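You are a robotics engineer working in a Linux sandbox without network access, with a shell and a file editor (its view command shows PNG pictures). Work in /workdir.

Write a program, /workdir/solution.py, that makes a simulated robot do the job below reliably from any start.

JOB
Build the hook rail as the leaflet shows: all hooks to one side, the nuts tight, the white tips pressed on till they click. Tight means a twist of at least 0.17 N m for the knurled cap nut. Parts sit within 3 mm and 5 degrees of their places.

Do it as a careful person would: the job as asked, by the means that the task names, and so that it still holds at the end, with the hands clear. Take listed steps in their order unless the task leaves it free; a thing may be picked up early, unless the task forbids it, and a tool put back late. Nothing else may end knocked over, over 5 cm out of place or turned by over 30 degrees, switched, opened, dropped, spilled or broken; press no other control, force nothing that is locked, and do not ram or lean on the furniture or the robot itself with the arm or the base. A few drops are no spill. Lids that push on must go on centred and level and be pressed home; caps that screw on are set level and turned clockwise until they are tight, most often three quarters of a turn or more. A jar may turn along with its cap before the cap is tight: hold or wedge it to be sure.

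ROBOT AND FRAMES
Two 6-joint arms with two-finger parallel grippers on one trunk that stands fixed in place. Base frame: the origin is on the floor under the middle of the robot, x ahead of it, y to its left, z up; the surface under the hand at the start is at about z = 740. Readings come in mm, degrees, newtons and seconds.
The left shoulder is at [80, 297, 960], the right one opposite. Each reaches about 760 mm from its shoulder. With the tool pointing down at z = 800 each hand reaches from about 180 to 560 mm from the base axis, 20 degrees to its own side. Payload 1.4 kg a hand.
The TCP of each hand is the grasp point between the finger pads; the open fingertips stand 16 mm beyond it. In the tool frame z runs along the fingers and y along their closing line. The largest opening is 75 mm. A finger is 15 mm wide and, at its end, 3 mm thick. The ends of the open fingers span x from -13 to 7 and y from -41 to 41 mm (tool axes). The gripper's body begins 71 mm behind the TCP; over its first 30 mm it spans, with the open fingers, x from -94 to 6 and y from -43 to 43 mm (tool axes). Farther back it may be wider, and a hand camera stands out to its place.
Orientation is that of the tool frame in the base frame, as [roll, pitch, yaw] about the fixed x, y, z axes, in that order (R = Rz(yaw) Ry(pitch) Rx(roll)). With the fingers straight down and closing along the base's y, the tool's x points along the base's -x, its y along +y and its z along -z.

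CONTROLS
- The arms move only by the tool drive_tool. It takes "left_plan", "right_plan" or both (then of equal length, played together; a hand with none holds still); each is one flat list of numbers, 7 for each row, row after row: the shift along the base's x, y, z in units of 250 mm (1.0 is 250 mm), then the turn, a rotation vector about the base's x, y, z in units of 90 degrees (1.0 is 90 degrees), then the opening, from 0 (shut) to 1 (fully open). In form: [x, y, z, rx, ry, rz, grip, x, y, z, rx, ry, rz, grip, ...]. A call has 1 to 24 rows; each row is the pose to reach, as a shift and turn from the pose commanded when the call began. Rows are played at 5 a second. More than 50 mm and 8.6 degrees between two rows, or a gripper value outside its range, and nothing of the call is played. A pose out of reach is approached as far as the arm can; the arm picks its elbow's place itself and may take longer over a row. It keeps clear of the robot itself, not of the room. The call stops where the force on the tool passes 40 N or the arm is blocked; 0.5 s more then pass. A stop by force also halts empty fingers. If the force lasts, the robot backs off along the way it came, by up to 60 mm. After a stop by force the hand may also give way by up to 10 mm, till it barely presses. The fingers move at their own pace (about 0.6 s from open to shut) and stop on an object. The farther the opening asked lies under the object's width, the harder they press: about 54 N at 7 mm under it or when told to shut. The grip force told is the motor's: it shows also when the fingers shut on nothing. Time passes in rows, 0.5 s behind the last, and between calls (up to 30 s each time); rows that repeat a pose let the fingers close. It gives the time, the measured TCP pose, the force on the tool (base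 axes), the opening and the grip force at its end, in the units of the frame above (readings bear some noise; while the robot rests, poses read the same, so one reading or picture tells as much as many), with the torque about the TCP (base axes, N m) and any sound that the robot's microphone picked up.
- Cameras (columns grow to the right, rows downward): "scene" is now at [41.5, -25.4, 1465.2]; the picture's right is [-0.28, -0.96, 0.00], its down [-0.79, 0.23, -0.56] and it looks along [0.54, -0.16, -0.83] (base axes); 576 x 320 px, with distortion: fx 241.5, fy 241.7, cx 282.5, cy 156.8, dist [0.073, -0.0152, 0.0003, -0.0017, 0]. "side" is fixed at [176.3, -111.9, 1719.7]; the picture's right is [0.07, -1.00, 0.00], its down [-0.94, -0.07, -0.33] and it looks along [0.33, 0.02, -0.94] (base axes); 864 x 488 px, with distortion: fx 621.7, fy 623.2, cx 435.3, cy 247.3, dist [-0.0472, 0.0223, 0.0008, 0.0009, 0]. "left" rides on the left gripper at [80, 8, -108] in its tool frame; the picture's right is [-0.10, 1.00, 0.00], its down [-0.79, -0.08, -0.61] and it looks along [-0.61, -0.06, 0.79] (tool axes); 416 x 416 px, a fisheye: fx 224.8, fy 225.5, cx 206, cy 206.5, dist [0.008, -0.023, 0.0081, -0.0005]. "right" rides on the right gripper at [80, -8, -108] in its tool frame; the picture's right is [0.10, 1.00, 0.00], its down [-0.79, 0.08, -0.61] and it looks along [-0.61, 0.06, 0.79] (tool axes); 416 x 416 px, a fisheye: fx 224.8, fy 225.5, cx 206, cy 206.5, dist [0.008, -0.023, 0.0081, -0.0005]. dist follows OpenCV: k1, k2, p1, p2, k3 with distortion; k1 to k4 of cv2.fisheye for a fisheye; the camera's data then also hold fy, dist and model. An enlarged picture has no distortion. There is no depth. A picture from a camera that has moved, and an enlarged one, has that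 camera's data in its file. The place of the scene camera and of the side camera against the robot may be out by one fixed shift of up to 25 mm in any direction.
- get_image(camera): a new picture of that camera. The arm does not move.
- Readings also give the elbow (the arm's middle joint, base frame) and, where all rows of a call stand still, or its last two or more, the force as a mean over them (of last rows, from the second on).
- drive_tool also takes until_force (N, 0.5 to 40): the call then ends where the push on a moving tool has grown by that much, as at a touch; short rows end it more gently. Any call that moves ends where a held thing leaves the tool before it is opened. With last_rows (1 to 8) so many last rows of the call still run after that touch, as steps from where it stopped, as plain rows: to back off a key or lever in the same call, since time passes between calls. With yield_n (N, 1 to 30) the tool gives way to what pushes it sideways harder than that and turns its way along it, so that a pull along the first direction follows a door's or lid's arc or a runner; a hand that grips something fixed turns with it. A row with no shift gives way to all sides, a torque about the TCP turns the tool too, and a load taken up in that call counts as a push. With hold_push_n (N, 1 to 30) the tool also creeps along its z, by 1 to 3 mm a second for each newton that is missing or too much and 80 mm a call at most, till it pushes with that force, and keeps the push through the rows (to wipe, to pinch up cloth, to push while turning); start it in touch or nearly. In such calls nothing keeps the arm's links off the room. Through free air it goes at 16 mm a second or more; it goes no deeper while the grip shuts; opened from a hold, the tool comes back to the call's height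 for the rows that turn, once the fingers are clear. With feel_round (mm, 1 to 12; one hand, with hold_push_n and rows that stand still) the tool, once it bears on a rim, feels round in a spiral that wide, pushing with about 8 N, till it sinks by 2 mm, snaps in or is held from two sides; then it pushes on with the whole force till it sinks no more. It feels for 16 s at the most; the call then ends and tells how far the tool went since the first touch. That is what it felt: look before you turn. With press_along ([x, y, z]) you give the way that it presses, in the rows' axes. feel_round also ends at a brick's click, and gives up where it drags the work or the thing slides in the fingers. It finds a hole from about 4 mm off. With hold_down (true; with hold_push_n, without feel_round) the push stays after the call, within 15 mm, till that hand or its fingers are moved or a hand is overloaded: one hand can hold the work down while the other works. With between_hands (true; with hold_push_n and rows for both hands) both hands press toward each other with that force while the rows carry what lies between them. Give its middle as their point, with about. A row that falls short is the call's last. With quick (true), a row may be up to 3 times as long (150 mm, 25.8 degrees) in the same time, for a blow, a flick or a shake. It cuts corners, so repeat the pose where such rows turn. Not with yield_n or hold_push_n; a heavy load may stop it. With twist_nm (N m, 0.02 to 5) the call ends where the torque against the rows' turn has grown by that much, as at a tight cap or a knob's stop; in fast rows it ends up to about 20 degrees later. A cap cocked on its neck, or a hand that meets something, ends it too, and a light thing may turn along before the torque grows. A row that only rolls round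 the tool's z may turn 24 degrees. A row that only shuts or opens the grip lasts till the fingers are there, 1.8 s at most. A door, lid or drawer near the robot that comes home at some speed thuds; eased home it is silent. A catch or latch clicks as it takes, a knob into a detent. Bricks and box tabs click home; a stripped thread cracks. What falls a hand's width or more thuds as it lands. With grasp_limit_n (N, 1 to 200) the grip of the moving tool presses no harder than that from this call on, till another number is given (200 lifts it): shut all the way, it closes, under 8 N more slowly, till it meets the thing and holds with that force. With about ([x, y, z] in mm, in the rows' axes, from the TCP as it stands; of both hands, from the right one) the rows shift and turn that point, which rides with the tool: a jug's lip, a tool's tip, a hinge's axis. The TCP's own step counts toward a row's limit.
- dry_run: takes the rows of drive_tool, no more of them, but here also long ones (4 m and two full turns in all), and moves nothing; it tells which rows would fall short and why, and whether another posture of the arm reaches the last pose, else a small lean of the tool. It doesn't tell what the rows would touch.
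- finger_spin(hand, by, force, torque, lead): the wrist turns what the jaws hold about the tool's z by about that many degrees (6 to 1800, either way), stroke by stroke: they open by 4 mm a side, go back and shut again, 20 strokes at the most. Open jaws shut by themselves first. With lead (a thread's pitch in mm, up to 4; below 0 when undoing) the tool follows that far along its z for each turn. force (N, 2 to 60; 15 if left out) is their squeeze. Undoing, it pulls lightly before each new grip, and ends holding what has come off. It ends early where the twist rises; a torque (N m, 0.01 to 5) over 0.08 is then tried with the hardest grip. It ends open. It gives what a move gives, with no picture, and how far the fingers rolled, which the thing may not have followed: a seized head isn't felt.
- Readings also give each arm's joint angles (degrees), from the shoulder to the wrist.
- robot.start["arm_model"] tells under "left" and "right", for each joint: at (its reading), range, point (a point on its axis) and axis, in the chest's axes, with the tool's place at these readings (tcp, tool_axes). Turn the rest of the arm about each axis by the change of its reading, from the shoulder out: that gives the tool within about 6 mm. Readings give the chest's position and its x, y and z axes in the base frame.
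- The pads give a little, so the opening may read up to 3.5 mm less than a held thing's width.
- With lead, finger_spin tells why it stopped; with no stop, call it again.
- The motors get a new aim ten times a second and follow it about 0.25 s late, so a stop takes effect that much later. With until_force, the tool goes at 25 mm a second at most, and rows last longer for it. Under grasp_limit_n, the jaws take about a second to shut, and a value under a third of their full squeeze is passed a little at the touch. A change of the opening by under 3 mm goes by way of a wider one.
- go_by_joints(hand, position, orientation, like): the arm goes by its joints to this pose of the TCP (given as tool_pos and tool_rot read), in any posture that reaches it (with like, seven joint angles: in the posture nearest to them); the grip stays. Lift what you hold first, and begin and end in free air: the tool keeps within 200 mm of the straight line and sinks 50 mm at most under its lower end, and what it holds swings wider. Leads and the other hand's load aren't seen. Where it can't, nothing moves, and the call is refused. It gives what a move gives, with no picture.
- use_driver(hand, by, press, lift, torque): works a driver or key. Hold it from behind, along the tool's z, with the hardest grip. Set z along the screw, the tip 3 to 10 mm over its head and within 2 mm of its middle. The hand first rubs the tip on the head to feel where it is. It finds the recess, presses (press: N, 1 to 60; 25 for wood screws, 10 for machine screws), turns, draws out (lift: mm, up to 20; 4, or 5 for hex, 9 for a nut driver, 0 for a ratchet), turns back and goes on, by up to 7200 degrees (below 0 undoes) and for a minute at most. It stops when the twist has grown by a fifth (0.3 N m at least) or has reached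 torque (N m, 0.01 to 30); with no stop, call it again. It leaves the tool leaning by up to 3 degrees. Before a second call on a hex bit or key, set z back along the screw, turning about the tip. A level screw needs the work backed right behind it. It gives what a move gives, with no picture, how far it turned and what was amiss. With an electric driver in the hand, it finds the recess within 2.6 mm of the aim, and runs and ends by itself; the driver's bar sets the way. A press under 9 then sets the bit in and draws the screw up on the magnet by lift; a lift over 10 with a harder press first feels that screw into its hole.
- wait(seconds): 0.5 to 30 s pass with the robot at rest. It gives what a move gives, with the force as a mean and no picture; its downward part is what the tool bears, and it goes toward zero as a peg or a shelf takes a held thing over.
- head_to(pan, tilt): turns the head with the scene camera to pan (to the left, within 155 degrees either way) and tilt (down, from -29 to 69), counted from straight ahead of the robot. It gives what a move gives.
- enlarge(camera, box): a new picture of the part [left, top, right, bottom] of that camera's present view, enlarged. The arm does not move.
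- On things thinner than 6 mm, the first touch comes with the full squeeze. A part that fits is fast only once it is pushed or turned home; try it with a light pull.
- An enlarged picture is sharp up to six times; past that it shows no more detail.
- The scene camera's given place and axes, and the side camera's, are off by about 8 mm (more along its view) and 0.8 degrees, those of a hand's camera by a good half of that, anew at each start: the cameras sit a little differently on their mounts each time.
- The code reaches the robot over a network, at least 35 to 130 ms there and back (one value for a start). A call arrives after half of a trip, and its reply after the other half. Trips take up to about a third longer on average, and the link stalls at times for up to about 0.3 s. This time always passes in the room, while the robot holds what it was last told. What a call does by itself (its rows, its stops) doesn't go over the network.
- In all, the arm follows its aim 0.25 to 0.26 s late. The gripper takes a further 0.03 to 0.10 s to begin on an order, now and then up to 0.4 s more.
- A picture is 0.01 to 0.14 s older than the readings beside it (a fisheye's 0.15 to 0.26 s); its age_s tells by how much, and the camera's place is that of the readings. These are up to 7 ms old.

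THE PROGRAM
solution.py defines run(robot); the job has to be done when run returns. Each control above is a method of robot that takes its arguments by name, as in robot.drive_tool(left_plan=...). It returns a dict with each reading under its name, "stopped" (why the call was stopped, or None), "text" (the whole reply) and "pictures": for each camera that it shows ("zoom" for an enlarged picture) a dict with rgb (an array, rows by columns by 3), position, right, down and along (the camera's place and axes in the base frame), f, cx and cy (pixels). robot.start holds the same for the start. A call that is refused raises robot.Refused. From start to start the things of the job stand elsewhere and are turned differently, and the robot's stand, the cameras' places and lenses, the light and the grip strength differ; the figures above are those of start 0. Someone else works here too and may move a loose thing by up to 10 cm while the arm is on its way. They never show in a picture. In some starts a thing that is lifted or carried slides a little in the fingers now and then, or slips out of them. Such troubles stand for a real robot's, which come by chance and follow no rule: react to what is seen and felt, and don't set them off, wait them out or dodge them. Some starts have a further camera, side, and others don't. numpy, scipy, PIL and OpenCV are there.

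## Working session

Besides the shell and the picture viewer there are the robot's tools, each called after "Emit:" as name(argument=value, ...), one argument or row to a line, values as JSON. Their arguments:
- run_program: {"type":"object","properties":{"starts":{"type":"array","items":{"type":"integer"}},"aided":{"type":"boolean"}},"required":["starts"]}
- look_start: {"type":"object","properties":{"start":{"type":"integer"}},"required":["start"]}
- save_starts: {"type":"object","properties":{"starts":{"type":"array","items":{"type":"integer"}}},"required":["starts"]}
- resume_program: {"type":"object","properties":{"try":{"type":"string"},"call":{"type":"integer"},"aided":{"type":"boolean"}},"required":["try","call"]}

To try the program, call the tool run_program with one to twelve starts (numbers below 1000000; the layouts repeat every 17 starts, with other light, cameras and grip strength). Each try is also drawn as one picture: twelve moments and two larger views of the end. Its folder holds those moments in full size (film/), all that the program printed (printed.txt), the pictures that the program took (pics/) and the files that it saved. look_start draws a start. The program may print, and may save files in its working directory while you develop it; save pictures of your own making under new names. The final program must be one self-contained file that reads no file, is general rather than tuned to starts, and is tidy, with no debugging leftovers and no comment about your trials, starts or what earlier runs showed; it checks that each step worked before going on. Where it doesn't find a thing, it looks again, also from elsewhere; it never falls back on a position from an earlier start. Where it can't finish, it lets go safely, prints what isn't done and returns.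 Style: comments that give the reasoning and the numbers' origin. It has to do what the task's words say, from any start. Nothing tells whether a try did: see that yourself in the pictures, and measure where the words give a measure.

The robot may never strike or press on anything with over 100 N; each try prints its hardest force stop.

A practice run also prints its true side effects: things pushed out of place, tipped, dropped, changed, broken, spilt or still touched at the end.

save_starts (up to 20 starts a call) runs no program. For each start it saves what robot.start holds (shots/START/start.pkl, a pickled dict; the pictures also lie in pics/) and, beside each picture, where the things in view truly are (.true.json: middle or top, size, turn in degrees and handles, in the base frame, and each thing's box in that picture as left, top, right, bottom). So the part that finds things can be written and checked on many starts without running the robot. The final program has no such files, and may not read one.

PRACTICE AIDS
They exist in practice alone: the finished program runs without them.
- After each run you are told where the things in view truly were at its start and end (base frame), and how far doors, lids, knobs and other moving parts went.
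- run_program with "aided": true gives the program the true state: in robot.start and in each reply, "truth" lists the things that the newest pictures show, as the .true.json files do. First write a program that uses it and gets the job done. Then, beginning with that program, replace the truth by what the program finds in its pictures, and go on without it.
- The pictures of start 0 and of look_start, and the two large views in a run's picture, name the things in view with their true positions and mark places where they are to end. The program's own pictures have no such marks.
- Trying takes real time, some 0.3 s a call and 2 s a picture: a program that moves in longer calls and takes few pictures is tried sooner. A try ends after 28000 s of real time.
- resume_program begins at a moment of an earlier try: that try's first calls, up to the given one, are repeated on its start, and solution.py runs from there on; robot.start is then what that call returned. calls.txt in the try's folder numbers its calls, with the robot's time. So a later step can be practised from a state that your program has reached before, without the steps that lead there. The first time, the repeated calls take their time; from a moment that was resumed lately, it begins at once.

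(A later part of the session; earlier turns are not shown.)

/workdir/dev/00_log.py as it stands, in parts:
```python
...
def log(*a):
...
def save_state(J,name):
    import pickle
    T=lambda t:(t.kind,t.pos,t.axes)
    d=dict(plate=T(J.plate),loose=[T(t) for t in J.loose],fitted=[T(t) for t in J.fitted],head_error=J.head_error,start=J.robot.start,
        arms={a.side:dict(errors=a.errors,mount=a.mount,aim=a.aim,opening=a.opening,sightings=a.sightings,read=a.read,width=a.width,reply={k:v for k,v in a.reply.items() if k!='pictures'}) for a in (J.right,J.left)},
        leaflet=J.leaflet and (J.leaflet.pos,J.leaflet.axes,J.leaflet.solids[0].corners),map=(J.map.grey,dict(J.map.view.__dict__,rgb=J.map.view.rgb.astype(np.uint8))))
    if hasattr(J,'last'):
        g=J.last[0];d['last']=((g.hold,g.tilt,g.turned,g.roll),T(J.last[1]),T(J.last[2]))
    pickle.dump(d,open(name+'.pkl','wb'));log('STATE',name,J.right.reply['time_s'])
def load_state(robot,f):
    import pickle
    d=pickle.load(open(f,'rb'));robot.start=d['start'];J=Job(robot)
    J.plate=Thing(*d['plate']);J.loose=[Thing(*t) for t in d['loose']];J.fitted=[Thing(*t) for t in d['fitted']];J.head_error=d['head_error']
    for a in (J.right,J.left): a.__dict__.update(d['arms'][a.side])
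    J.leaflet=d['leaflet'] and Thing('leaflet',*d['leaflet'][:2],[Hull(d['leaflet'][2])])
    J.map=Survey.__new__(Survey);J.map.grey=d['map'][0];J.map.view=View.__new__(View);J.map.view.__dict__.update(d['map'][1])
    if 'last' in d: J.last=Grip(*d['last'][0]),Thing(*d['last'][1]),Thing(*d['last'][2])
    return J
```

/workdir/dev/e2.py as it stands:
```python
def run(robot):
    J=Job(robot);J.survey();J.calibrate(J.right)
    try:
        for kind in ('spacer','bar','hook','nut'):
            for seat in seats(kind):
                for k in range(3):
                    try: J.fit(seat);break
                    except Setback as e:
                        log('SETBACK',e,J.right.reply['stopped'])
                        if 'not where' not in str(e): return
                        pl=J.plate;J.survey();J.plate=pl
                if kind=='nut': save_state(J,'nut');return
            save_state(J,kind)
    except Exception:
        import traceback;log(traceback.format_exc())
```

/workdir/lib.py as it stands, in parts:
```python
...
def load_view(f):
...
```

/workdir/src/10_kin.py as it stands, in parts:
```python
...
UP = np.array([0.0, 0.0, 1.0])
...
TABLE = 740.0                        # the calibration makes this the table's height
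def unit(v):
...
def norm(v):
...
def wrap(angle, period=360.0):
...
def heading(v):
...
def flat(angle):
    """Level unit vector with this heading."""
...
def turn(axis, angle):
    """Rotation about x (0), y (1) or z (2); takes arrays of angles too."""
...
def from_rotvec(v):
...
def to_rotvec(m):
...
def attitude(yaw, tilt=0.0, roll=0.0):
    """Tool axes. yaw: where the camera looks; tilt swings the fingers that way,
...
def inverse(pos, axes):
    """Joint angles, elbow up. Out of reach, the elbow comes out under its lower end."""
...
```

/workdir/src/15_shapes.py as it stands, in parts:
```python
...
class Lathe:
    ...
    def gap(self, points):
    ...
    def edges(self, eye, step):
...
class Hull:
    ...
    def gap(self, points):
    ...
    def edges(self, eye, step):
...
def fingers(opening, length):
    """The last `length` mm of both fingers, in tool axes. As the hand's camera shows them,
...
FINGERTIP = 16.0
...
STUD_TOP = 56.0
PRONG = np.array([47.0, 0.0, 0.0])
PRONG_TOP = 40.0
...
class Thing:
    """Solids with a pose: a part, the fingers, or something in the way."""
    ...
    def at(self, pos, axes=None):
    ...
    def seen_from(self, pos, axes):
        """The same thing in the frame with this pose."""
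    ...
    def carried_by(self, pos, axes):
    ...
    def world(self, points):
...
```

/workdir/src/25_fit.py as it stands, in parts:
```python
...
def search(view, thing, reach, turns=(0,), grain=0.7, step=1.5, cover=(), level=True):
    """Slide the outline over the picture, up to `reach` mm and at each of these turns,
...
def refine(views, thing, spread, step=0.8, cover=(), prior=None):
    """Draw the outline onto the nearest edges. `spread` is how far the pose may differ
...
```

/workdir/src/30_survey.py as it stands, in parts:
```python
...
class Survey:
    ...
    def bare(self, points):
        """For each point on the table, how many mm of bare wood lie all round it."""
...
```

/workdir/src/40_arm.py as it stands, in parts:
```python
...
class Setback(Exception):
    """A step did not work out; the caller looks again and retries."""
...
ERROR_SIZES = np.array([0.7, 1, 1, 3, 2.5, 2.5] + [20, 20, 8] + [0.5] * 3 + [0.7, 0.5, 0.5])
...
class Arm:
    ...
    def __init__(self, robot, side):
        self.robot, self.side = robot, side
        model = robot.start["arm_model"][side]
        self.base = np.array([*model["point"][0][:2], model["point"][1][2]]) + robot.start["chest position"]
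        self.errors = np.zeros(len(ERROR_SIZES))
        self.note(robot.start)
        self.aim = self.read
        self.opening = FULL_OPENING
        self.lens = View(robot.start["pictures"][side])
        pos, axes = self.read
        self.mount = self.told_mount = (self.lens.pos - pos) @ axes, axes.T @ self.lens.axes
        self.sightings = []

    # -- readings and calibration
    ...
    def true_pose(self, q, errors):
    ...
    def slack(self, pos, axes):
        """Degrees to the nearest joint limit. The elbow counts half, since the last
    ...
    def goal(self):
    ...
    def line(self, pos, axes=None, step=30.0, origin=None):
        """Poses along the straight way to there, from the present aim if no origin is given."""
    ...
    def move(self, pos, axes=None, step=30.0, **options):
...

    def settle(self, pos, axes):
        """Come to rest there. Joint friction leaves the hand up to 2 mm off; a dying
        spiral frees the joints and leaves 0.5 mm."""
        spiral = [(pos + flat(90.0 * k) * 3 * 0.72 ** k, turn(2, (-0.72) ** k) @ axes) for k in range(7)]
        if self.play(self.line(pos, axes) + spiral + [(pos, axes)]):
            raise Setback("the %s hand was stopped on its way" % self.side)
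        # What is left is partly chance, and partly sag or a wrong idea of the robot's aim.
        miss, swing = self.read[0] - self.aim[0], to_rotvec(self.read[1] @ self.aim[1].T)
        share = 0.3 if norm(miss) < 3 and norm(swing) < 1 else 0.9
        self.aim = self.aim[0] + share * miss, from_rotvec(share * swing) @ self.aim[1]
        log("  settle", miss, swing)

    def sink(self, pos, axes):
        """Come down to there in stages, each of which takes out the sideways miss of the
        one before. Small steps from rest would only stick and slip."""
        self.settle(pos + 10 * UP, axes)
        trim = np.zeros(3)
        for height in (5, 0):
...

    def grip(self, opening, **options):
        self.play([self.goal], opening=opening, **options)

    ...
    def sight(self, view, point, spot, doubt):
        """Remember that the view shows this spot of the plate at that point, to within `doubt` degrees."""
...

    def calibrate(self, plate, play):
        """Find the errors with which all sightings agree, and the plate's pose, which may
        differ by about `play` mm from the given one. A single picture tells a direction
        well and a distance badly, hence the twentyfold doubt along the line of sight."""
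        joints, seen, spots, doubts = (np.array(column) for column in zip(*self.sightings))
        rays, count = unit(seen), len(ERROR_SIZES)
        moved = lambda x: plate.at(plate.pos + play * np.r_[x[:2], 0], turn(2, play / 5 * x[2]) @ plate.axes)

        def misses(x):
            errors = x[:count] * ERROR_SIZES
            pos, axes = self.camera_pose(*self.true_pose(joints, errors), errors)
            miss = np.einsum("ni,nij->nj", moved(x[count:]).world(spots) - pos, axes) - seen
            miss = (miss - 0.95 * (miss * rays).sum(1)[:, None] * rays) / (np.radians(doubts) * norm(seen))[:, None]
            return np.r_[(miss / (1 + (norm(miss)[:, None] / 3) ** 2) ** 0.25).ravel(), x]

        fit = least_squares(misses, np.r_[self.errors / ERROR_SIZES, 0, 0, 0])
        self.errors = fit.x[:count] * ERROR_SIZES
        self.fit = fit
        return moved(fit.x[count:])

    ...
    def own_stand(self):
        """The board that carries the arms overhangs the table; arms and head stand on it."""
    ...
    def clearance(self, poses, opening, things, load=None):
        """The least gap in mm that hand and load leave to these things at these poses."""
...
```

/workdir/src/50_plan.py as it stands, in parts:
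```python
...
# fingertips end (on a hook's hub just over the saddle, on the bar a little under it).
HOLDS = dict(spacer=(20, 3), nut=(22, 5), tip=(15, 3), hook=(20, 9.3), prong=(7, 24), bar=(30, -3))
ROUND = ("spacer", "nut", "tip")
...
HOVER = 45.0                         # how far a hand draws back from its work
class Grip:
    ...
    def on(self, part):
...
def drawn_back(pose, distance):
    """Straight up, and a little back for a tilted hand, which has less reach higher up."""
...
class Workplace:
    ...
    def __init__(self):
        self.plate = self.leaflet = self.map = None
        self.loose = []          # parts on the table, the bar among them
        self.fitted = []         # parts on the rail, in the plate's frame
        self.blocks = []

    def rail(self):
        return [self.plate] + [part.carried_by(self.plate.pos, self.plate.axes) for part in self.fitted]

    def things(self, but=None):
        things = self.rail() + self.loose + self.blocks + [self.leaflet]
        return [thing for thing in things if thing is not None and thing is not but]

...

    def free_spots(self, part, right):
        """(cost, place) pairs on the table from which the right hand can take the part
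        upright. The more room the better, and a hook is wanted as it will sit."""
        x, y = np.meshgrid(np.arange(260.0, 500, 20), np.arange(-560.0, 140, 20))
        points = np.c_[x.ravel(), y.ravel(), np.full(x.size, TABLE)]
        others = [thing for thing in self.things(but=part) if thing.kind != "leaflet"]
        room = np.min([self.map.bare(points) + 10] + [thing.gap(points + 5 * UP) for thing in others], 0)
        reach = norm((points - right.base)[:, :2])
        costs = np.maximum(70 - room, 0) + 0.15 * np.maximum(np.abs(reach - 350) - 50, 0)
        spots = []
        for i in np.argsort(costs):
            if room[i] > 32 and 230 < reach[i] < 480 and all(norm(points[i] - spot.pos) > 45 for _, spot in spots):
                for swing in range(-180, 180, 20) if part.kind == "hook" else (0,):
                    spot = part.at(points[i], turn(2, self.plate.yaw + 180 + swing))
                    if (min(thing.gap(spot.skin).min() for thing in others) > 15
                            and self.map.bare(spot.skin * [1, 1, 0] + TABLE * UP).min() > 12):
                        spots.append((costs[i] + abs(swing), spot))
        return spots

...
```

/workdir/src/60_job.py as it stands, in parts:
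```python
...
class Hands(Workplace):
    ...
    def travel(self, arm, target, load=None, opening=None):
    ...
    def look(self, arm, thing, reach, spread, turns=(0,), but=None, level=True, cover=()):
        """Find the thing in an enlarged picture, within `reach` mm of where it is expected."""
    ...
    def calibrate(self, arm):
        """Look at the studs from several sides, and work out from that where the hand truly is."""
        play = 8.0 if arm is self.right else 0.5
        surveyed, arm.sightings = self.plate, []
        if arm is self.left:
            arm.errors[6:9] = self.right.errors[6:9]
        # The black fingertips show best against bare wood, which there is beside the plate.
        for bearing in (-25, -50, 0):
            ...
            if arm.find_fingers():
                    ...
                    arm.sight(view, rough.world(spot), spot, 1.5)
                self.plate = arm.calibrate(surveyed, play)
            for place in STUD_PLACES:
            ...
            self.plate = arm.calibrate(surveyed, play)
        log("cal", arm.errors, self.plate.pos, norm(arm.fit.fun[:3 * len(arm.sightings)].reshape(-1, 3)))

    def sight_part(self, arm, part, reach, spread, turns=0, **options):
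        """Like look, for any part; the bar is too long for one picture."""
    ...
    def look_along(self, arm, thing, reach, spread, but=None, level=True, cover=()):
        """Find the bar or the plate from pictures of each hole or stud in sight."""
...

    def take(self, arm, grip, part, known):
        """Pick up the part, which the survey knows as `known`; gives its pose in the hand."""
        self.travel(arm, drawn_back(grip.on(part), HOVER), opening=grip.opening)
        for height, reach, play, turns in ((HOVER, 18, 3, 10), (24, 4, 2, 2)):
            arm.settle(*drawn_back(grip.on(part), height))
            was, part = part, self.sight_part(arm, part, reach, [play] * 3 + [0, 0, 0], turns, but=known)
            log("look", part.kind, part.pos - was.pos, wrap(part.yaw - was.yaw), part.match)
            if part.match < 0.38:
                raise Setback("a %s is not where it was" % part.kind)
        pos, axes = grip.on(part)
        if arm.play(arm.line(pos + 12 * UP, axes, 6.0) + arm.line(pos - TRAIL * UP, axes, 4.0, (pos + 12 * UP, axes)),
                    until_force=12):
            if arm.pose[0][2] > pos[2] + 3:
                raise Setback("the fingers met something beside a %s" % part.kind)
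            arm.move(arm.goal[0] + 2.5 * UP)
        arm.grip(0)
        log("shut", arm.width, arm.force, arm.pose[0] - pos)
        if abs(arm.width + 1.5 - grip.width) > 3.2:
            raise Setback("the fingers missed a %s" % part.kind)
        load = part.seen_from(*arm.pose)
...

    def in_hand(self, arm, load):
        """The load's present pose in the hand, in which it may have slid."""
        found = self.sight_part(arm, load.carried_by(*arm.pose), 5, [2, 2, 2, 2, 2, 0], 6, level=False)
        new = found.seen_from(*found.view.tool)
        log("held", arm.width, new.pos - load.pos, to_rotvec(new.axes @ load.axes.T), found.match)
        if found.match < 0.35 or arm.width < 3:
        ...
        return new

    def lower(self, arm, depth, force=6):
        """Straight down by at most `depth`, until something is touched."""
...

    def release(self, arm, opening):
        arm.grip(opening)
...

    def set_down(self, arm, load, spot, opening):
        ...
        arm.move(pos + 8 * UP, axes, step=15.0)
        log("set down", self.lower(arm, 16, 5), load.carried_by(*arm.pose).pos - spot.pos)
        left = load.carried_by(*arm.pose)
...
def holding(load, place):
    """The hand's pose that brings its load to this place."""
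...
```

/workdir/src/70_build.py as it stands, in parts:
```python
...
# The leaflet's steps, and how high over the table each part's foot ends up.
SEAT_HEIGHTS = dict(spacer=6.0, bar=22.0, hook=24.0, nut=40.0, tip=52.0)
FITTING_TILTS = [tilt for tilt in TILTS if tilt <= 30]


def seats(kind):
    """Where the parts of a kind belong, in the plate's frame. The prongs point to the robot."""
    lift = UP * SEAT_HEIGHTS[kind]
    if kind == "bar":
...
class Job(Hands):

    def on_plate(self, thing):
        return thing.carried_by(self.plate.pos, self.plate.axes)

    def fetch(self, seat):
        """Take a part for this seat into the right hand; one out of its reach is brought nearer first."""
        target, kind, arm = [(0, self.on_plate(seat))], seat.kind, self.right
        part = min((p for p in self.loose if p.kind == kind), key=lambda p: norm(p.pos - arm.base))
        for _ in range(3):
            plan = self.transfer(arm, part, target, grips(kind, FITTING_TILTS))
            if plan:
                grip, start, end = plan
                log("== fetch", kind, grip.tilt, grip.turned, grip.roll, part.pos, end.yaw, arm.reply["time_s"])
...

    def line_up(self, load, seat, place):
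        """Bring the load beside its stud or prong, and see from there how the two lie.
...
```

```bash
cd /workdir; for s in 1 3 6 8; do echo "--- $s"; cat runs/012_start$s/log.txt | grep -v "settle\|^look\|^shut\|sink\|^survey\|^fing\|^cal" | cut -c1-150; done
```

```text
--- 1
cpu 12.40
cpu 15.21
== fetch spacer 0 0.00 0.00 [284.9  50.2 740. ] 11.10 68.40
held 17.70 [ 0.   0.4 -0.2] [-0.4  0.7 -0. ] 0.89
cpu 15.45
play [0, 10, 0] [ 0.2 -1.2 -0. ] 0.55
play [0, -10, 0] [0.8 1.1 0. ] 0.60
play [0, 10, 0] [ 0.6 -0.9  0. ] 0.53
play [0, -10, 0] [0.1 0.9 0. ] 0.62
play [10, 0, 0] [1.  0.8 0. ] 0.53
play [-10, 0, 0] [-0.3 -0.3 -0. ] 0.57
play [0, 0, 10] [-0.1 -0.6 -0. ] 0.59
play [0, 0, -10] [1.  0.3 0. ] 0.56
reckon [0, 35, 0] [ 0.3 -0.3 -0. ] 0.74
reckon [0, -35, 0] [-0.  -0.2 -0. ] 0.62
reckon [25, 0, 0] [ 0.1 -0.1  0. ] 0.75
reckon [-25, 0, 0] [ 1.1 -0.4 -0. ] 0.88
reckon [0, 0, 25] [ 0.7 -1.   0. ] 0.57
held 17.70 [-0.  -0.   0.1] [ 0.2  0.1 -0.1] 0.96
seat [ 0.2 -0.4 -0. ] [0. 0. 0.] 0.57
cpu 17.00
none 0 first False [  1.    0.4 -12.4] [-0.5 -0.2  1. ]
none 90 first False [  0.1   1.  -14.3] [-0.3  0.2  0.6]
none 180 first True [-0.6  0.1 -3. ] [-1.5 -0.9  0.4]
none 270 first True [ 0.6  0.  -3.5] [-1.7 -0.6  0.5]
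feel 0 first False [  0.8  -0.1 -12.8] [-2.  -0.8  0. ]
feel 90 first True [ 0.4  1.  -4.6] [-1.7 -0.4 -1.5]
    [ -0.1   2.4 -50.2] [-2.7 -2.   7.3] 22.20
held 17.70 [-0.  0.  0.] [ 0.   0.2 -0. ] 0.93
seat [2.4 2.2 0.5] [0. 0. 0.] 0.55
feel 180 first True [-2.1  1.  -2.5] [-0.1 -0.2  1.4]
    [-2.5  1.3 -3.3] [-0.8  0.3  7.5] 19.00
feel 270 first True [ 0.3 -2.8 -2.6] [-0.8 -0.2  1.7]
    [-0.2 -1.1 -3.5] [-3.1 -1.6  8. ] 18.90
held 17.70 [-0. -0. -0.] [ 0.  -0.1 -0. ] 0.92
seat [ 0.1 -0.9 -0. ] [0. 0. 0.] 0.56
spiral 0 first False [  1.8   0.2 -13. ] [-0.3  0.4  1.2]
spiral 90 first False [  0.3   2.8 -13.2] [-0.8 -0.4  1.1]
held 17.70 [ 0.1 -0.  -0.1] [-0.  0. -0.] 0.91
seat [-0.1 -0.2 -0. ] [0. 0. 0.] 0.56
spiral 180 first True [-3.   0.2 -2.4] [-0.5  0.9  1.9]
    [-3.1  0.4 -2.8] [0.7 0.  5.7] 4.80
    [-3.  -0.3 -3. ] [-2.5 -0.1  3.7] 8.00
    [-2.9 -0.5 -2.9] [-2.2  0.8  4.3] 11.20
spiral 270 first True [-0.2 -2.4 -2.3] [-0.4  0.   1. ]
    [-0.3 -2.2 -2.8] [-0.7 -0.3  4.1] 4.80
    [-0.3 -2.6 -2.7] [-0.2 -0.4  4.2] 8.00
    [-0.4 -2.6 -2.9] [-2.2  0.7  4.9] 11.20
held 17.70 [-0. -0.  0.] [ 0.1 -0.  -0. ] 0.92
seat [-0.1  0.5 -0. ] [0. 0. 0.] 0.55
--- 3
cpu 11.92
cpu 14.88
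== relay right hook hook 0 30 [ 269.8 -358.5  740. ] [ 260. -540.  740.]
Traceback (most recent call last):
  File "solution.py", line 1365, in run
    grip,load,place=J.fetch(seat);log('cpu',time.process_time())
                    ~~~~~~~^^^^^^
  File "solution.py", line 1247, in fetch
    part = self.bring_nearer(part)
  File "solution.py", line 1260, in bring_nearer
    return self.set_down(arm, self.take(arm, grip, start, part), end, grip.opening)
                              ~~~~~~~~~^^^^^^^^^^^^^^^^^^^^^^^^
  File "solution.py", line 1164, in take
    raise Setback("the fingers met something beside a %s" % part.kind)
<run_path>.Setback: the fingers met something beside a hook

--- 6
cpu 12.25
cpu 15.35
== fetch nut 0 0.00 0.00 [ 302.3 -183.5  740. ] 13.78 67.10
held 20.70 [-1.9  0.2  1.5] [ 0.5 -0.8 -0.1] 0.54
cpu 15.68
held 20.70 [-0.7  0.2  0.7] [-0.4 -0.9 -0. ] 0.56
seat [ 0.6 -0.5  0.5] [0. 0. 0.] 0.72
cpu 15.93
none 0 first True [ 1.3 -0.2 -3.8] [-0.3  0.2  1.5]
none 90 first True [-0.5  0.8 -3.8] [-0.3 -0.3  1.7]
none 180 first True [-1.8  0.  -3.7] [-1.2  0.   1.6]
none 270 first True [-0.2 -1.4 -3.6] [-1.7 -0.2  0.8]
feel 0 first True [  3.4   0.4 -10.1] [-0.6  0.7 -1.9]
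feel 90 first True [ 1.   2.8 -3.8] [-1.1 -1.1 -0.6]
    [ 0.8  3.3 -4.8] [-2.7 -0.4  7.7] 18.90
held 20.70 [ 3.2 -0.3 -3.4] [ 0.7 -0.8 -0. ] 0.65
seat [ 1.3 -2.2 -0.9] [0. 0. 0.] 0.70
feel 180 first True [-0.9  0.2 -2.9] [ 3.2  0.9 -1. ]
    [-1.7  2.  -8.3] [-2.7 -3.5  7.6] 19.00
feel 270 first True [-0.7 -1.7 -1.2] [-1.  -0.3  0.7]
    [-0.7 -0.1 -2. ] [-2.8 -3.   9. ] 18.70
held 20.70 [-1.8 -0.3  0.3] [ 0.4 -0.  -0.1] 0.54
seat [1.4 0.9 0.9] [0. 0. 0.] 0.32
spiral 0 first True [ 2.5  0.4 -2. ] [-2.1 -0.2  0.2]
    [ 2.1  0.6 -2.7] [-0.5 -0.3  4.7] 4.90
    [ 2.2  0.  -2.6] [2.7 1.1 5. ] 8.00
    [ 1.8 -0.6 -2.6] [-0.9 -1.1  2.7] 11.20
spiral 90 first True [ 0.5  3.  -2.3] [-0.9 -0.5  0.7]
    [ 0.4  2.8 -2.7] [-0.6 -0.6  4.8] 4.90
    [ 0.3  2.4 -2.9] [0.5 0.2 7. ] 8.10
    [ 0.3  2.  -2.9] [-1.5 -0.2  4.8] 11.20
held 20.70 [ 0.8  0.4 -0.2] [-1.1  1.6  0. ] 0.59
seat [0.8 1.5 0.5] [0. 0. 0.] 0.21
Traceback (most recent call last):
  File "solution.py", line 1390, in run
    if strat!='none': load,place,top=J.line_up(load,seat,place)
                                     ~~~~~~~~~^^^^^^^^^^^^^^^^^
  File "solution.py", line 1291, in line_up
    raise Setback("the place for a %s is not in sight" % seat.kind)
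<run_path>.Setback: the place for a nut is not in sight

--- 8
cpu 11.98
cpu 15.05
== fetch bar 5 90 -4 [555.9 -85.8 754. ] 4.24 66.70
held 29.50 [ 1.4  0.1 -0.1] [-1.8  0.  -0. ] 0.83
cpu 26.78
held 29.50 [-0.   0.1  0.2] [-1.8 -0.1  0.1] 0.84
seat [ 1.   0.2 -0.1] [0.3 0.5 0.1] 0.84
cpu 32.03
none 0 first True [ 1.2  0.1 -0.3] [-2.2 -1.  -0.3]
none 90 first True [-0.6  1.4  0.2] [-2.1 -1.8 -1.2]
none 180 first True [-0.7 -0.7 -2.2] [-1.5 -1.5 -1.8]
none 270 first False [ -0.3  -1.  -12.1] [ 1.1 -0.5 -0.6]
feel 0 first True [ 2.3 -0.2 -0.1] [1.6 0.9 1.8]
    [ 1.4  1.1 -1.5] [-2.9 -3.3  6.3] 18.60
feel 90 first True [ 0.5  3.8 -0.6] [-0.4  0.2  0.9]
    [ 0.2  4.8 -2.2] [-3.5 -3.6  7.7] 18.70
held 29.30 [-0.3 -0.1 -0.9] [ 1.6 -0.5 -0.5] 0.83
seat [ 0.9  0.4 -0.1] [0.2 0.5 0.2] 0.83
feel 180 first False [ -1.3  -0.9 -11.3] [-0.2 -0.5 -0.2]
feel 270 first False [  0.   -2.7 -10.8] [-0.8  0.5 -0.7]
held 29.30 [ 0.1 -0.  -0.3] [ 0.5  1.2 -0. ] 0.84
seat [ 0.8  0.3 -0.3] [0.3 0.6 0.2] 0.86
spiral 0 first True [3.1 0.3 0.1] [2.4 2.6 3. ]
    [ 3.2  0.1 -0.3] [2.4 1.7 5.3] 4.60
    [ 3.3 -0.3 -0.5] [1.1 2.  5.5] 7.70
    [ 3.6  0.2 -0.8] [-3.2 -1.8  1.7] 10.90
spiral 90 first True [0.4 3.6 0. ] [-0.4 -0.2  1.2]
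    [ 0.7  2.3 -0.4] [-1.3 -1.   2.3] 4.70
    [ 0.8  2.3 -0.2] [0.  0.9 4. ] 7.90
    [ 1.4  2.1 -0.5] [0.4 1.7 4.4] 11.00
held 29.30 [ 0.  -0.  -0.1] [ 0.4  0.6 -0.1] 0.86
seat [ 0.6  0.3 -0.3] [0.2 0.6 0.1] 0.81
spiral 180 first True [-2.1  0.8  0.4] [0.4 0.8 0.5]
    [-2.2  0.6 -0.1] [2.  0.9 5.7] 4.80
    [-2.   0.7 -0.4] [-3.6 -2.5  2.6] 7.90
    [-2.1  0.9 -0.1] [2.2 2.3 5.6] 11.10
spiral 270 first True [-0.1 -2.3  0.3] [2.7 1.4 1.9]
    [-0.2 -2.2 -0.6] [-1.1 -1.1  5.7] 4.80
    [ 0.2 -2.5 -0.2] [1.8 2.4 4.5] 7.90
    [ 0.2 -2.4 -0.3] [-0.1  2.   3.6] 11.10
held 29.30 [ 0.  -0.  -0.2] [0.3 0.8 0. ] 0.86
seat [ 0.7  0.5 -0.1] [0.2 0.6 0.2] 0.84
```

```bash
cd /workdir
cat > t.py <<'EOF'
from lib import *
def scan(f,w):
    v,th,cov=load_view(f);t=th[0];cov=[Thing('f',*v.tool,fingers(w,80))];u=unit(t.pos+8*UP-v.pos);out=[]
    for d in np.arange(-8,4.1,1.):
        g=t.at(t.pos+d*u);g=search(v,g,1.5,grain=.25,cover=cov,level=False)
        # depth held: squash by strong prior along z
        r=refine([v],g,[2,2,.01,1,1,2*(t.kind=='hook')],cover=cov);out.append(((r.pos-t.pos)[2],r.soft))
    print(f[5:],' '.join('%.1f:%.2f'%o for o in out))
scan('runs/011_start1/v057_hook.pkl',21.1)
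scan('runs/011_start1/v056_hook.pkl',21.1)
scan('runs/011_start1/v055_hook.pkl',34)
scan('runs/011_start0/v036_spacer.pkl',17.5)
for f in sorted(glob.glob('runs/012_start1/v*_spacer.pkl'))[2:4]: scan(f,17.7)
for f in sorted(glob.glob('runs/012_start6/v*_nut.pkl'))[2:6]: scan(f,20.7)
EOF
python3 t.py; grep -A8 "fetch hook" runs/011_start1/log.txt; tail -22 runs/012_start3/log.txt | head -8
```

```text
011_start1/v057_hook.pkl 6.7:0.33 5.9:0.37 5.2:0.36 4.4:0.35 3.5:0.35 2.3:0.41 1.7:0.41 0.8:0.40 0.0:0.41 -0.8:0.39 -1.8:0.38 -2.6:0.36 -3.4:0.31
011_start1/v056_hook.pkl 6.7:0.28 5.9:0.30 4.8:0.31 4.0:0.34 3.2:0.35 2.3:0.37 1.6:0.38 0.8:0.37 0.0:0.33 -0.8:0.31 -1.5:0.29 -2.3:0.23 -3.2:0.25
011_start1/v055_hook.pkl 7.0:0.32 6.1:0.34 5.1:0.38 4.3:0.40 3.4:0.43 2.5:0.41 1.7:0.38 0.8:0.35 -0.0:0.37 -0.9:0.36 -1.6:0.34 -2.5:0.31 -3.4:0.27
011_start0/v036_spacer.pkl 6.1:0.25 5.3:0.23 4.7:0.27 4.1:0.37 3.1:0.30 2.4:0.33 1.6:0.44 0.8:0.53 -0.0:0.63 -0.8:0.51 -1.6:0.45 -2.4:0.46 -3.1:0.44
012_start1/v023_spacer.pkl 6.8:0.26 6.0:0.30 5.0:0.33 4.1:0.35 3.3:0.37 2.5:0.37 1.6:0.37 0.8:0.45 0.0:0.62 -0.8:0.44 -1.6:0.35 -2.5:0.42 -3.3:0.41
012_start1/v037_spacer.pkl 6.2:0.24 5.4:0.26 4.6:0.27 4.2:0.24 3.2:0.32 2.4:0.36 1.6:0.35 0.8:0.47 0.0:0.58 -0.8:0.46 -1.6:0.43 -2.4:0.41 -3.2:0.37
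012_start6/v025_nut.pkl 6.0:0.26 5.2:0.26 4.5:0.27 3.7:0.28 2.9:0.28 2.0:0.23 1.5:0.21 0.8:0.23 -0.1:0.28 -0.8:0.29 -1.6:0.28 -2.5:0.28 -3.3:0.25
012_start6/v026_nut.pkl 6.2:0.27 5.4:0.34 4.7:0.30 3.7:0.33 2.9:0.31 2.1:0.25 1.7:0.20 0.8:0.23 -0.0:0.26 -0.8:0.26 -1.7:0.26 -2.5:0.23 -3.3:0.24
012_start6/v028_nut.pkl 6.5:0.18 5.7:0.19 4.8:0.21 4.0:0.23 3.5:0.27 2.6:0.30 1.7:0.33 0.8:0.33 0.0:0.35 -0.8:0.30 -1.7:0.24 -2.1:0.26 -2.9:0.27
012_start6/v030_nut.pkl 6.2:0.21 5.2:0.21 4.7:0.23 4.2:0.22 3.2:0.31 2.4:0.27 1.5:0.28 0.7:0.26 -0.0:0.28 -0.8:0.24 -1.7:0.28 -2.5:0.31 -3.3:0.31
== fetch hook 0 180 0.00 [ 228.3 -338.7  740. ] -178.77 250.00
  settle [ 0.1  0.1 -1. ] [-0.2  0.2  0.1]
look hook [ 3.   0.9 -0.4] 1.76 0.54
  settle [-0.6 -0.2 -0.5] [-0.2  0.1 -0.2]
look hook [ 0.2 -0.5 -0.3] 0.06 0.53
shut 21.10 [0.8 0.7 0.3] [ 0.1 -0.4 -1. ]
held 21.10 [-0.7  0.8 -0.9] [-1.4 -0.   0.5] 0.53
  settle [ 1.   0.2 -0.1] [ 0.1 -0.   0.1]
held 21.10 [ 0.3 -0.1 -0.2] [0.5 0.1 0.6] 0.64
  settle [-0.5 -0.4 -0.2] [0.2 0.3 0. ]
  settle [-1.3 -0.2 -0.5] [-0.2 -0.1 -0. ]
cal [ 0.1  0.3  1.8  0.9 -1.8  2.7 20.  -0.5  9.2 -0.1  0.1 -0.4  0.2  0.3  0.5] [ 432.2 -156.8  740. ] [0.7 0.6 1.3 1.6 1.4 1.2 0.9 0.1 0.5 1.3 2.4 0.9 1.4 0.8 2.2 1.5 1.3 1.4 1.2 1.2 1.6 0.9]
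cpu 14.88
== relay right hook hook 0 30 [ 269.8 -358.5  740. ] [ 260. -540.  740.]
  settle [-0.5  0.4  0. ] [-0.1 -0.  -0. ]
look hook [-4.9  4.3 -1. ] -3.91 0.62
  settle [-0.3 -0.2 -0.2] [0.1 0.3 0. ]
```

```bash
cd /workdir && python3 - <<'EOF'
s=open('src/40_arm.py').read()
a=s.index("    def settle(self");b=s.index("    def grip(self")
s=s[:a]+'''    def settle(self, pos, axes):
        """Come to rest there. Friction and gear play leave the hand up to 2 mm behind,
        half of it unseen by the readings; a dying spiral leaves it within 0.4 mm."""
        spiral = [(pos + flat(120.0 * k) * 4.5 * 0.79 ** k, turn(2, (-0.79) ** k) @ axes) for k in range(10)]
        if self.play(self.line(pos, axes) + spiral + [(pos, axes)]):
            raise Setback("the %s hand was stopped on its way" % self.side)
        # What is left is partly chance, and partly sag or a wrong idea of the robot's aim.
        miss, swing = self.read[0] - self.aim[0], to_rotvec(self.read[1] @ self.aim[1].T)
        share = 0.3 if norm(miss) < 3 and norm(swing) < 1 else 0.9
        self.aim = self.aim[0] + share * miss, from_rotvec(share * swing) @ self.aim[1]
        log("  settle", miss, swing)

    def lower(self, depth, force=5):
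        """Straight down by at most `depth`, until something is touched."""
        return self.move(self.goal[0] - depth * UP, step=4.0, until_force=force)

'''+s[b:]
s=s.replace("        self.sightings = []\n","        self.sightings, self.touches = [], []\n")
s=s.replace('''        moved = lambda x: plate.at(plate.pos + play * np.r_[x[:2], 0], turn(2, play / 5 * x[2]) @ plate.axes)
''','''        moved = lambda x: plate.at(plate.pos + play * x[:3] * [1, 1, 0.2], turn(2, play / 5 * x[3]) @ plate.axes)
''')
s=s.replace('''            return np.r_[(miss / (1 + (norm(miss)[:, None] / 3) ** 2) ** 0.25).ravel(), x]

        fit = least_squares(misses, np.r_[self.errors / ERROR_SIZES, 0, 0, 0])''','''            pos, axes = self.true_pose(np.reshape(self.touches, (-1, 6)), errors)
            over_table = pos[:, 2] + FINGERTIP * axes[:, 2, 2] - TABLE
            return np.r_[(miss / (1 + (norm(miss)[:, None] / 3) ** 2) ** 0.25).ravel(), over_table / 0.5, x]

        fit = least_squares(misses, np.r_[self.errors / ERROR_SIZES, np.zeros(4)])''')
s=s.replace('''    def calibrate(self, plate, play):''','''    def touch_table(self):
        """Feel for the table with the fingertips, from 12 mm over it."""
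        if self.lower(24):
            self.touches.append(inverse(self.read[0] - self.base, self.read[1]))
        log("table", self.pose[0], self.force)
        self.move(self.goal[0] + 30 * UP)

    def calibrate(self, plate, play):''')
open('src/40_arm.py','w').write(s)

s=open('src/25_fit.py').read()
s+='''

def sight_line(found):
    """From the camera to the middle of what it saw of a thing. A fit gets this
    direction right even where reflections make it miss the distance by 5 mm."""
    return unit(found.edges(found.view.pos, 3.0)[0].mean(0) - found.view.pos)


def raised(found, rise):
    """The pose that looks the same in its picture but lies that much higher."""
    ray = sight_line(found)
    return found.at(found.pos + ray * rise / ray[2])


def crossing(fits, height):
    """Where the lines of sight of several fits meet, at about this height. The doubts are
    0.4 mm across a line (gear play), 4 mm along it, and 1.5 mm in the height."""
    weight = np.outer(UP, UP) / 1.5 ** 2
    total = weight @ UP * height
    for found in fits:
        ray = sight_line(found)
        own = np.eye(3) / 0.4 ** 2 + np.outer(ray, ray) * (1 / 4 ** 2 - 1 / 0.4 ** 2)
        weight, total = weight + own, total + own @ found.pos
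    return fits[-1].at(np.linalg.solve(weight, total))
'''
open('src/25_fit.py','w').write(s)

s=open('src/50_plan.py').read()
s=s.replace("hook=(20, 9.3)","hook=(20, 10)")
s=s.replace('''        self.fitted = []         # parts on the rail, in the plate's frame
''','''        self.fitted = []         # parts on the rail
''')
s=s.replace('''    def rail(self):
        return [self.plate] + [part.carried_by(self.plate.pos, self.plate.axes) for part in self.fitted]

    def things(self, but=None):
        things = self.rail() + self.loose + self.blocks + [self.leaflet]
''','''    def on_plate(self, thing):
        return thing.carried_by(self.plate.pos, self.plate.axes)

    def move_plate(self, plate):
        own = [part.seen_from(self.plate.pos, self.plate.axes) for part in self.fitted]
        self.plate = plate
        self.fitted = [self.on_plate(part) for part in own]

    def things(self, but=None):
        things = [self.plate, self.leaflet] + self.fitted + self.loose + self.blocks
''')
s=s.replace('''    def free_spots(self, part, right):
        """(cost, place) pairs on the table from which the right hand can take the part
        upright. The more room the better, and a hook is wanted as it will sit."""
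        x, y = np.meshgrid(np.arange(260.0, 500, 20), np.arange(-560.0, 140, 20))
        points = np.c_[x.ravel(), y.ravel(), np.full(x.size, TABLE)]
        others = [thing for thing in self.things(but=part) if thing.kind != "leaflet"]
        room = np.min([self.map.bare(points) + 10] + [thing.gap(points + 5 * UP) for thing in others], 0)
''','''    def open_table(self, but=None):
        """Points all over the table, and how much room there is round each."""
        x, y = np.meshgrid(np.arange(260.0, 600, 20), np.arange(-560.0, 400, 20))
        points = np.c_[x.ravel(), y.ravel(), np.full(x.size, TABLE)]
        gaps = [thing.gap(points + 5 * UP) for thing in self.things(but)]
        return points, np.min([self.map.bare(points) + 10] + gaps, 0)

    def free_spots(self, part, right):
        """(cost, place) pairs on the table from which the right hand can take the part
        upright. The more room the better, and a hook is wanted as it will sit."""
        points, room = self.open_table(but=part)
        others = self.things(but=part)
''')
open('src/50_plan.py','w').write(s)

s=open('src/60_job.py').read()
s=s.replace('''        surveyed, arm.sightings = self.plate, []
''','''        surveyed, arm.sightings, arm.touches = self.plate, [], []
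''')
s=s.replace("self.plate = arm.calibrate(surveyed, play)","self.move_plate(arm.calibrate(surveyed, play))")
s=s.replace('''        log("cal", arm.errors, self.plate.pos, norm(arm.fit.fun[:3 * len(arm.sightings)].reshape(-1, 3)))
''','''        # The studs stand in one line and leave open how the table leans about it.
        points, room = self.open_table()
        for bearing, reach in TOUCH_SPOTS[arm.side]:
            costs = norm((points - arm.base - flat(bearing) * reach)[:, :2]) + 5 * np.maximum(50 - room, 0)
            for point in points[np.argsort(costs)[:30]]:
                pose = point + UP * (FINGERTIP + 12), attitude(heading(point - arm.base))
                if (arm.slack(*drawn_back(pose, 30)) > 5
                        and arm.clearance([(pose[0] - 12 * UP, pose[1])], 10, self.things() + [arm.own_stand()]) > 20):
                    self.travel(arm, pose, opening=10)
                    arm.touch_table()
                    break
        self.move_plate(arm.calibrate(surveyed, play))
        log("cal", arm.errors, self.plate.pos, norm(arm.fit.fun[:3 * len(arm.sightings)].reshape(-1, 3)), arm.fit.fun[3 * len(arm.sightings):][:len(arm.touches)])
''')
s=s.replace('''TRAIL =''','''# Where the fingertips feel for the table: bearing and distance from the arm's base.
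TOUCH_SPOTS = dict(right=[(45, 430), (20, 230), (-30, 400)], left=[(-15, 430), (-35, 280)])
TRAIL =''')
a=s.index("    def take(self");b=s.index("        pos, axes = grip.on(part)\n        if arm.play")
s=s[:a]+'''    def take(self, arm, grip, part, known):
        """Pick up the part, which the survey knows as `known`; gives its pose in the hand."""
        # Two looks from 35 mm apart tell how far away it is.
        pos, axes = drawn_back(grip.on(part), HOVER)
        sides = [(pos + mm * unit(axes[:, 1] * [1, 1, 0]), axes) for mm in (35, -35, 0)]
        first = next((pose for pose in sides if arm.slack(*pose) > 3 and arm.clearance(
            [pose, ((pos + pose[0]) / 2, axes)], grip.opening, self.things() + [arm.own_stand()]) > 10), sides[2])
        self.travel(arm, first, opening=grip.opening)
        fits, height = [], part.pos[2]
        for reach, play, turns in ((18, 3, 10), (5, 2, 2)):
            if fits:
                arm.move(*drawn_back(grip.on(part), HOVER))
            arm.settle(*(drawn_back(grip.on(part), 24) if fits else first))
            fits.append(self.sight_part(arm, part, reach, [play, play, 1.5, 0, 0, 0], turns, but=known))
            was, part = part, fits[-1] if part.kind == "bar" else crossing(fits, height)
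            log("look", part.kind, fits[-1].pos - was.pos, part.pos - was.pos, wrap(part.yaw - was.yaw), fits[-1].match)
            if fits[-1].match < 0.38:
                raise Setback("a %s is not where it was" % part.kind)
'''+s[b:]
s=s.replace("if arm.pose[0][2] > pos[2] + 3:","if arm.pose[0][2] > pos[2] + 3.5:")
s=s.replace('''        found = self.sight_part(arm, load.carried_by(*arm.pose), 5, [2, 2, 2, 2, 2, 0], 6, level=False)
        new = found.seen_from(*found.view.tool)
''','''        found = self.sight_part(arm, load.carried_by(*arm.pose), 6, [1, 1, 1, 2, 2, 0], 6, level=False)
        new = found.seen_from(*found.view.tool)
        new.seen = found
''')
a=s.index("    def lower(self, arm");b=s.index("    def release(self")
s=s[:a]+s[b:]
s=s.replace("self.lower(arm, 16, 5)","arm.lower(16)")
open('src/60_job.py','w').write(s)

s=open('src/70_build.py').read()
s=s.replace('''    def on_plate(self, thing):
        return thing.carried_by(self.plate.pos, self.plate.axes)

''','')
s=s.replace("nut=40.0, tip=52.0)\n",'''nut=40.0, tip=52.0)
# How far each goes down from where its underside would meet the top of its stud or prong.
SEAT_DEPTHS = dict(spacer=48.0, bar=32.0, hook=26.0, nut=14.0, tip=12.0)
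# Where to try next if it doesn't slip on, along and across the line of sight. The chamfers
# catch from about 1.2 mm, and along that line the camera errs most.
PECKS = [(0, 0), (1.5, 0), (-1.5, 0), (0, 1.5), (0, -1.5), (3, 0), (-3, 0), (1.7, 1.7), (-1.7, -1.7), (1.7, -1.7), (-1.7, 1.7)]
''')
a=s.index("    def line_up(self")
s=s[:a]+'''    def fitted_at(self, kind, place):
        return min((part for part in self.fitted if part.kind == kind), key=lambda part: norm((part.pos - place)[:2]))

    def find_pin(self, load, top, reach, rise=1.5):
        """Where the right hand's camera sees the top of the stud or prong that is expected
        at `top`; for the bar, the middle between the studs' tops. Gives the rail's yaw too."""
        arm = self.right
        cover = [load.carried_by(*arm.pose)]
        if load.kind == "bar":
            spot = UP * STUD_TOP
            found = self.look_along(arm, self.plate.at(top - spot), reach, [2, 2, rise, 0.1, 0.1, 0.5], cover=cover + self.fitted)
        elif load.kind == "tip":
            spot, hook = PRONG + UP * PRONG_TOP, self.fitted_at("hook", top)
            found = self.look(arm, hook.at(top - hook.axes @ spot), reach, [2, 2, rise, 0.1, 0.1, 2], range(-4, 5, 2), but=hook, cover=cover)
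        else:
            spot = UP * STUD_TOP
            found = self.look(arm, self.plate.at(top - spot).at(top - spot) and Thing("stud", top - spot, self.plate.axes), reach, [2, 2, rise, 0.1, 0.1, 0], cover=cover)
        log("pin", found.world(spot) - top, found.match)
        if found.match < 0.3:
            raise Setback("the place for a %s is not in sight" % load.kind)
        return found.world(spot), found.yaw

    def line_up(self, load, seat, place):
        """Find out how the load lies to its stud or prong. Gives the hand's pose at which
        the load's hole is right on the top of it."""
        arm, kind = self.right, load.kind
        mouth = UP * 4 * (kind == "hook")          # a hook's lips hang 4 mm under its saddle
        top = self.plate.world(seat.pos * [1, 1, 0] + UP * (SEAT_HEIGHTS["hook"] + PRONG_TOP if kind == "tip" else STUD_TOP))
        meeting = lambda: holding(load, place.at(top - mouth))
        pos, axes = meeting()
        # Bar and hook hide the stud, so they look from beside it.
        across = unit(axes[:, 1] * [1, 1, 0])
        across *= np.sign(across @ (arm.base - pos))
        hover = pos + 18 * UP + across * dict(bar=40, hook=34).get(kind, 0), axes
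        self.travel(arm, hover, load)
        arm.settle(*hover)
        load = self.in_hand(arm, load)
        top, yaw = self.find_pin(load, top, 10)
        if kind == "bar":
            place = place.at(place.pos, turn(2, yaw))
        else:
            # One picture leaves open how far away the load is. Resting its rim on the
            # top tells its height, and with that its place along the line of sight.
            pos, axes = meeting()
            arm.move(pos + across * (5.5 if kind == "tip" else 7) + 8 * UP, axes, step=15.0)
            if not arm.lower(16):
                raise Setback("a %s met nothing where its place was seen" % kind)
            rise = top[2] - load.carried_by(*arm.pose).world(mouth)[2]
            log("touch", rise, arm.force)
            load = raised(load.seen, rise).seen_from(*load.seen.view.tool)
            arm.move(arm.goal[0] + 6 * UP)
        pos, axes = meeting()
        arm.settle(pos + 5 * UP, axes)
        if kind in ROUND:
            top = self.find_pin(load, top, 2.5, 0.1)[0]
        return load, meeting()

    def slip_on(self, kind, meeting):
        """Lower the load as far as it goes; gives the depth it has reached. Rubbing about for
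        the hole would only drag the plate along, so after a miss the hand lifts and tries beside."""
        arm, (pos, axes) = self.right, meeting
        along, across = flat(heading(axes[:, 0]) + 180), unit(axes[:, 1] * [1, 1, 0])
        depth = lambda: pos[2] - arm.pose[0][2]
        for ahead, aside in PECKS:
            over = pos + ahead * along + aside * across + 5 * UP
            if ahead or aside or norm((over - arm.goal[0])[:2]) > 0.4:
                arm.settle(over, axes)
            arm.lower(5 + SEAT_DEPTHS[kind] + 4, 6)
            log("peck", ahead, aside, "depth", depth(), (arm.pose[0] - pos)[:2], arm.force)
            if depth() > 5:
                break
            arm.move(arm.goal[0] * [1, 1, 0] + UP * over[2])
        else:
            raise Setback("a %s would not go on" % kind)
        # A hole that leans on its stud catches at the ledge under the thread; a shake frees it.
        for attempt in range(4 if kind not in ("nut", "tip") else 0):
            if depth() > SEAT_DEPTHS[kind] - 3:
                break
            here = arm.goal[0] + 2 * UP
            arm.play([(here + flat(120.0 * k + 90 * attempt) * 2.5 * 0.8 ** k, axes) for k in range(6)]
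                     + [(here + flat(120.0 * attempt) * 0.8 * (attempt > 0), axes)])
            arm.lower(SEAT_DEPTHS[kind] - depth() + 4, 9)
            log("shake", depth(), (arm.pose[0] - pos)[:2], arm.force)
        return depth()

    def fit(self, seat):
        arm = self.right
        grip, load, place = self.fetch(seat)
        load, meeting = self.line_up(load, seat, place)
        depth = self.slip_on(seat.kind, meeting)
        self.last = grip, load, Thing("stud", *meeting)
        if seat.kind in ("nut", "tip"):
            return
        if depth < SEAT_DEPTHS[seat.kind] - 6:
            raise Setback("not seated")
        self.release(arm, grip.opening)
        self.fitted.append(self.on_plate(seat))
'''
s=s.replace('''self.plate.at(top - spot).at(top - spot) and Thing(''','Thing(')
open('src/70_build.py','w').write(s)
EOF
cat >> dev/00_log.py <<'EOF'
class Timed:
    def __init__(s,r): s.__dict__.update(r=r,T={},n=0)
    def __setattr__(s,k,v): s.__dict__[k]=v
    def __getattr__(s,k):
        import time
        f=getattr(s.r,k)
        if k in ('start','Refused'): return f
        def g(**a):
            t=time.time();r=f(**a);e=s.T.setdefault(k,[0,0]);e[0]+=1;e[1]+=round(time.time()-t,1);s.n+=1;return r
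        return g
EOF
sed -i "s/log('STATE',name,J.right.reply\['time_s'\])/log('STATE',name,J.right.reply['time_s'],'call',J.robot.n,J.robot.T)/" dev/00_log.py
sed -i "s/J=Job(robot);J.survey()/J=Job(Timed(robot));J.survey()/; s/pl=J.plate;J.survey();J.plate=pl/pl=J.plate;J.survey();J.plate=pl/" dev/e2.py; sed -i "s/robot.start=d\['start'\];J=Job(robot)/robot=Timed(robot);robot.start=d['start'];J=Job(robot)/" dev/00_log.py
./build.sh dev/00_log.py dev/e2.py
```

```text
(no output)
```

Emit:
run_program(
  starts=[1,3],
)

```text
start 1: the program ran to its end; ended at 496 s after 275 calls; force stops 0; side effects: none; picture: runs/013_start1/film.png
truly, at the start (base frame, mm): wall plate middle [407.0, -201.0, 768.0], turned -89.0 degrees; face bar middle [483.0, -127.0, 757.0], turned -89.0 degrees; rail spacer middle [433.0, 20.0, 748.0], turned -17.0 degrees; rail hook middle [242.0, -442.0, 760.0], turned 63.0 degrees; rail spacer middle [548.0, -53.0, 748.0], turned -172.0 degrees; rail hook middle [492.0, -555.0, 760.0], turned -179.0 degrees; rail spacer middle [303.0, 52.0, 748.0], turned -90.0 degrees; rail hook middle [408.0, -443.0, 760.0], turned 168.0 degrees; rail spacer middle [470.0, 80.0, 748.0], turned 111.0 degrees; rail hook middle [239.0, -350.0, 760.0], turned -34.0 degrees; knurled cap nut middle [241.0, -71.0, 751.0], turned 38.0 degrees; hook tip middle [295.0, -113.0, 748.0], turned -74.0 degrees; knurled cap nut middle [600.0, 71.0, 751.0], turned -148.0 degrees; hook tip middle [190.0, -32.0, 748.0], turned -166.0 degrees; knurled cap nut middle [380.0, 220.0, 751.0], turned 11.0 degrees; hook tip middle [221.0, -525.0, 748.0], turned -110.0 degrees
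truly, at the end (base frame, mm): wall plate middle [407.0, -201.0, 768.0], turned -89.0 degrees; face bar middle [408.0, -201.0, 767.0], turned -89.0 degrees; rail spacer middle [407.0, -158.0, 756.0], turned -106.0 degrees; rail hook middle [391.0, -158.0, 786.0], turned -89.0 degrees; rail spacer middle [409.0, -243.0, 756.0], turned -81.0 degrees; rail hook middle [492.0, -555.0, 760.0], turned -179.0 degrees; rail spacer middle [406.0, -73.0, 756.0], turned -122.0 degrees; rail hook middle [393.0, -244.0, 786.0], turned -89.0 degrees; rail spacer middle [410.0, -328.0, 756.0], turned 172.0 degrees; rail hook middle [390.0, -73.0, 786.0], turned -89.0 degrees; knurled cap nut middle [241.0, -71.0, 751.0], turned 38.0 degrees; hook tip middle [295.0, -113.0, 748.0], turned -74.0 degrees; knurled cap nut middle [600.0, 71.0, 751.0], turned -148.0 degrees; hook tip middle [190.0, -32.0, 748.0], turned -166.0 degrees; knurled cap nut middle [380.0, 220.0, 751.0], turned 11.0 degrees; hook tip middle [221.0, -525.0, 748.0], turned -110.0 degrees

start 3: the program ran to its end; ended at 144 s after 93 calls; force stops 1, the hardest at 40 N; side effects: none; picture: runs/013_start3/film.png
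truly, at the start (base frame, mm): wall plate middle [430.0, -150.0, 768.0], turned -90.0 degrees; face bar middle [521.0, -100.0, 757.0], turned -89.0 degrees; rail spacer middle [334.0, -41.0, 748.0], turned -64.0 degrees; rail hook middle [279.0, -348.0, 760.0], turned 92.0 degrees; rail spacer middle [376.0, 167.0, 748.0], turned -37.0 degrees; rail hook middle [594.0, -368.0, 760.0], turned 31.0 degrees; rail spacer middle [339.0, 122.0, 748.0], turned 76.0 degrees; rail hook middle [374.0, -564.0, 760.0], turned 117.0 degrees; rail spacer middle [589.0, 28.0, 748.0], turned 107.0 degrees; rail hook middle [557.0, -483.0, 760.0], turned -108.0 degrees; knurled cap nut middle [301.0, 61.0, 751.0], turned -91.0 degrees; hook tip middle [298.0, 118.0, 748.0], turned -134.0 degrees; knurled cap nut middle [548.0, 133.0, 751.0], turned 55.0 degrees; hook tip middle [230.0, -2.0, 748.0], turned 136.0 degrees; knurled cap nut middle [653.0, 90.0, 751.0], turned -38.0 degrees; hook tip middle [331.0, -103.0, 748.0], turned 135.0 degrees
truly, at the end (base frame, mm): wall plate middle [430.0, -150.0, 768.0], turned -90.0 degrees; face bar middle [521.0, -100.0, 757.0], turned -89.0 degrees; rail spacer middle [431.0, -22.0, 756.0], turned -73.0 degrees; rail hook middle [279.0, -348.0, 760.0], turned 92.0 degrees; rail spacer middle [376.0, 167.0, 748.0], turned -37.0 degrees; rail hook middle [594.0, -368.0, 760.0], turned 31.0 degrees; rail spacer middle [339.0, 122.0, 748.0], turned 76.0 degrees; rail hook middle [374.0, -564.0, 760.0], turned 117.0 degrees; rail spacer middle [589.0, 28.0, 748.0], turned 107.0 degrees; rail hook middle [557.0, -483.0, 760.0], turned -108.0 degrees; knurled cap nut middle [301.0, 61.0, 751.0], turned -91.0 degrees; hook tip middle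 [298.0, 118.0, 748.0], turned -134.0 degrees; knurled cap nut middle [548.0, 133.0, 751.0], turned 55.0 degrees; hook tip middle [230.0, -2.0, 748.0], turned 136.0 degrees; knurled cap nut middle [653.0, 90.0, 751.0], turned -38.0 degrees; hook tip middle [331.0, -103.0, 748.0], turned 135.0 degrees
```

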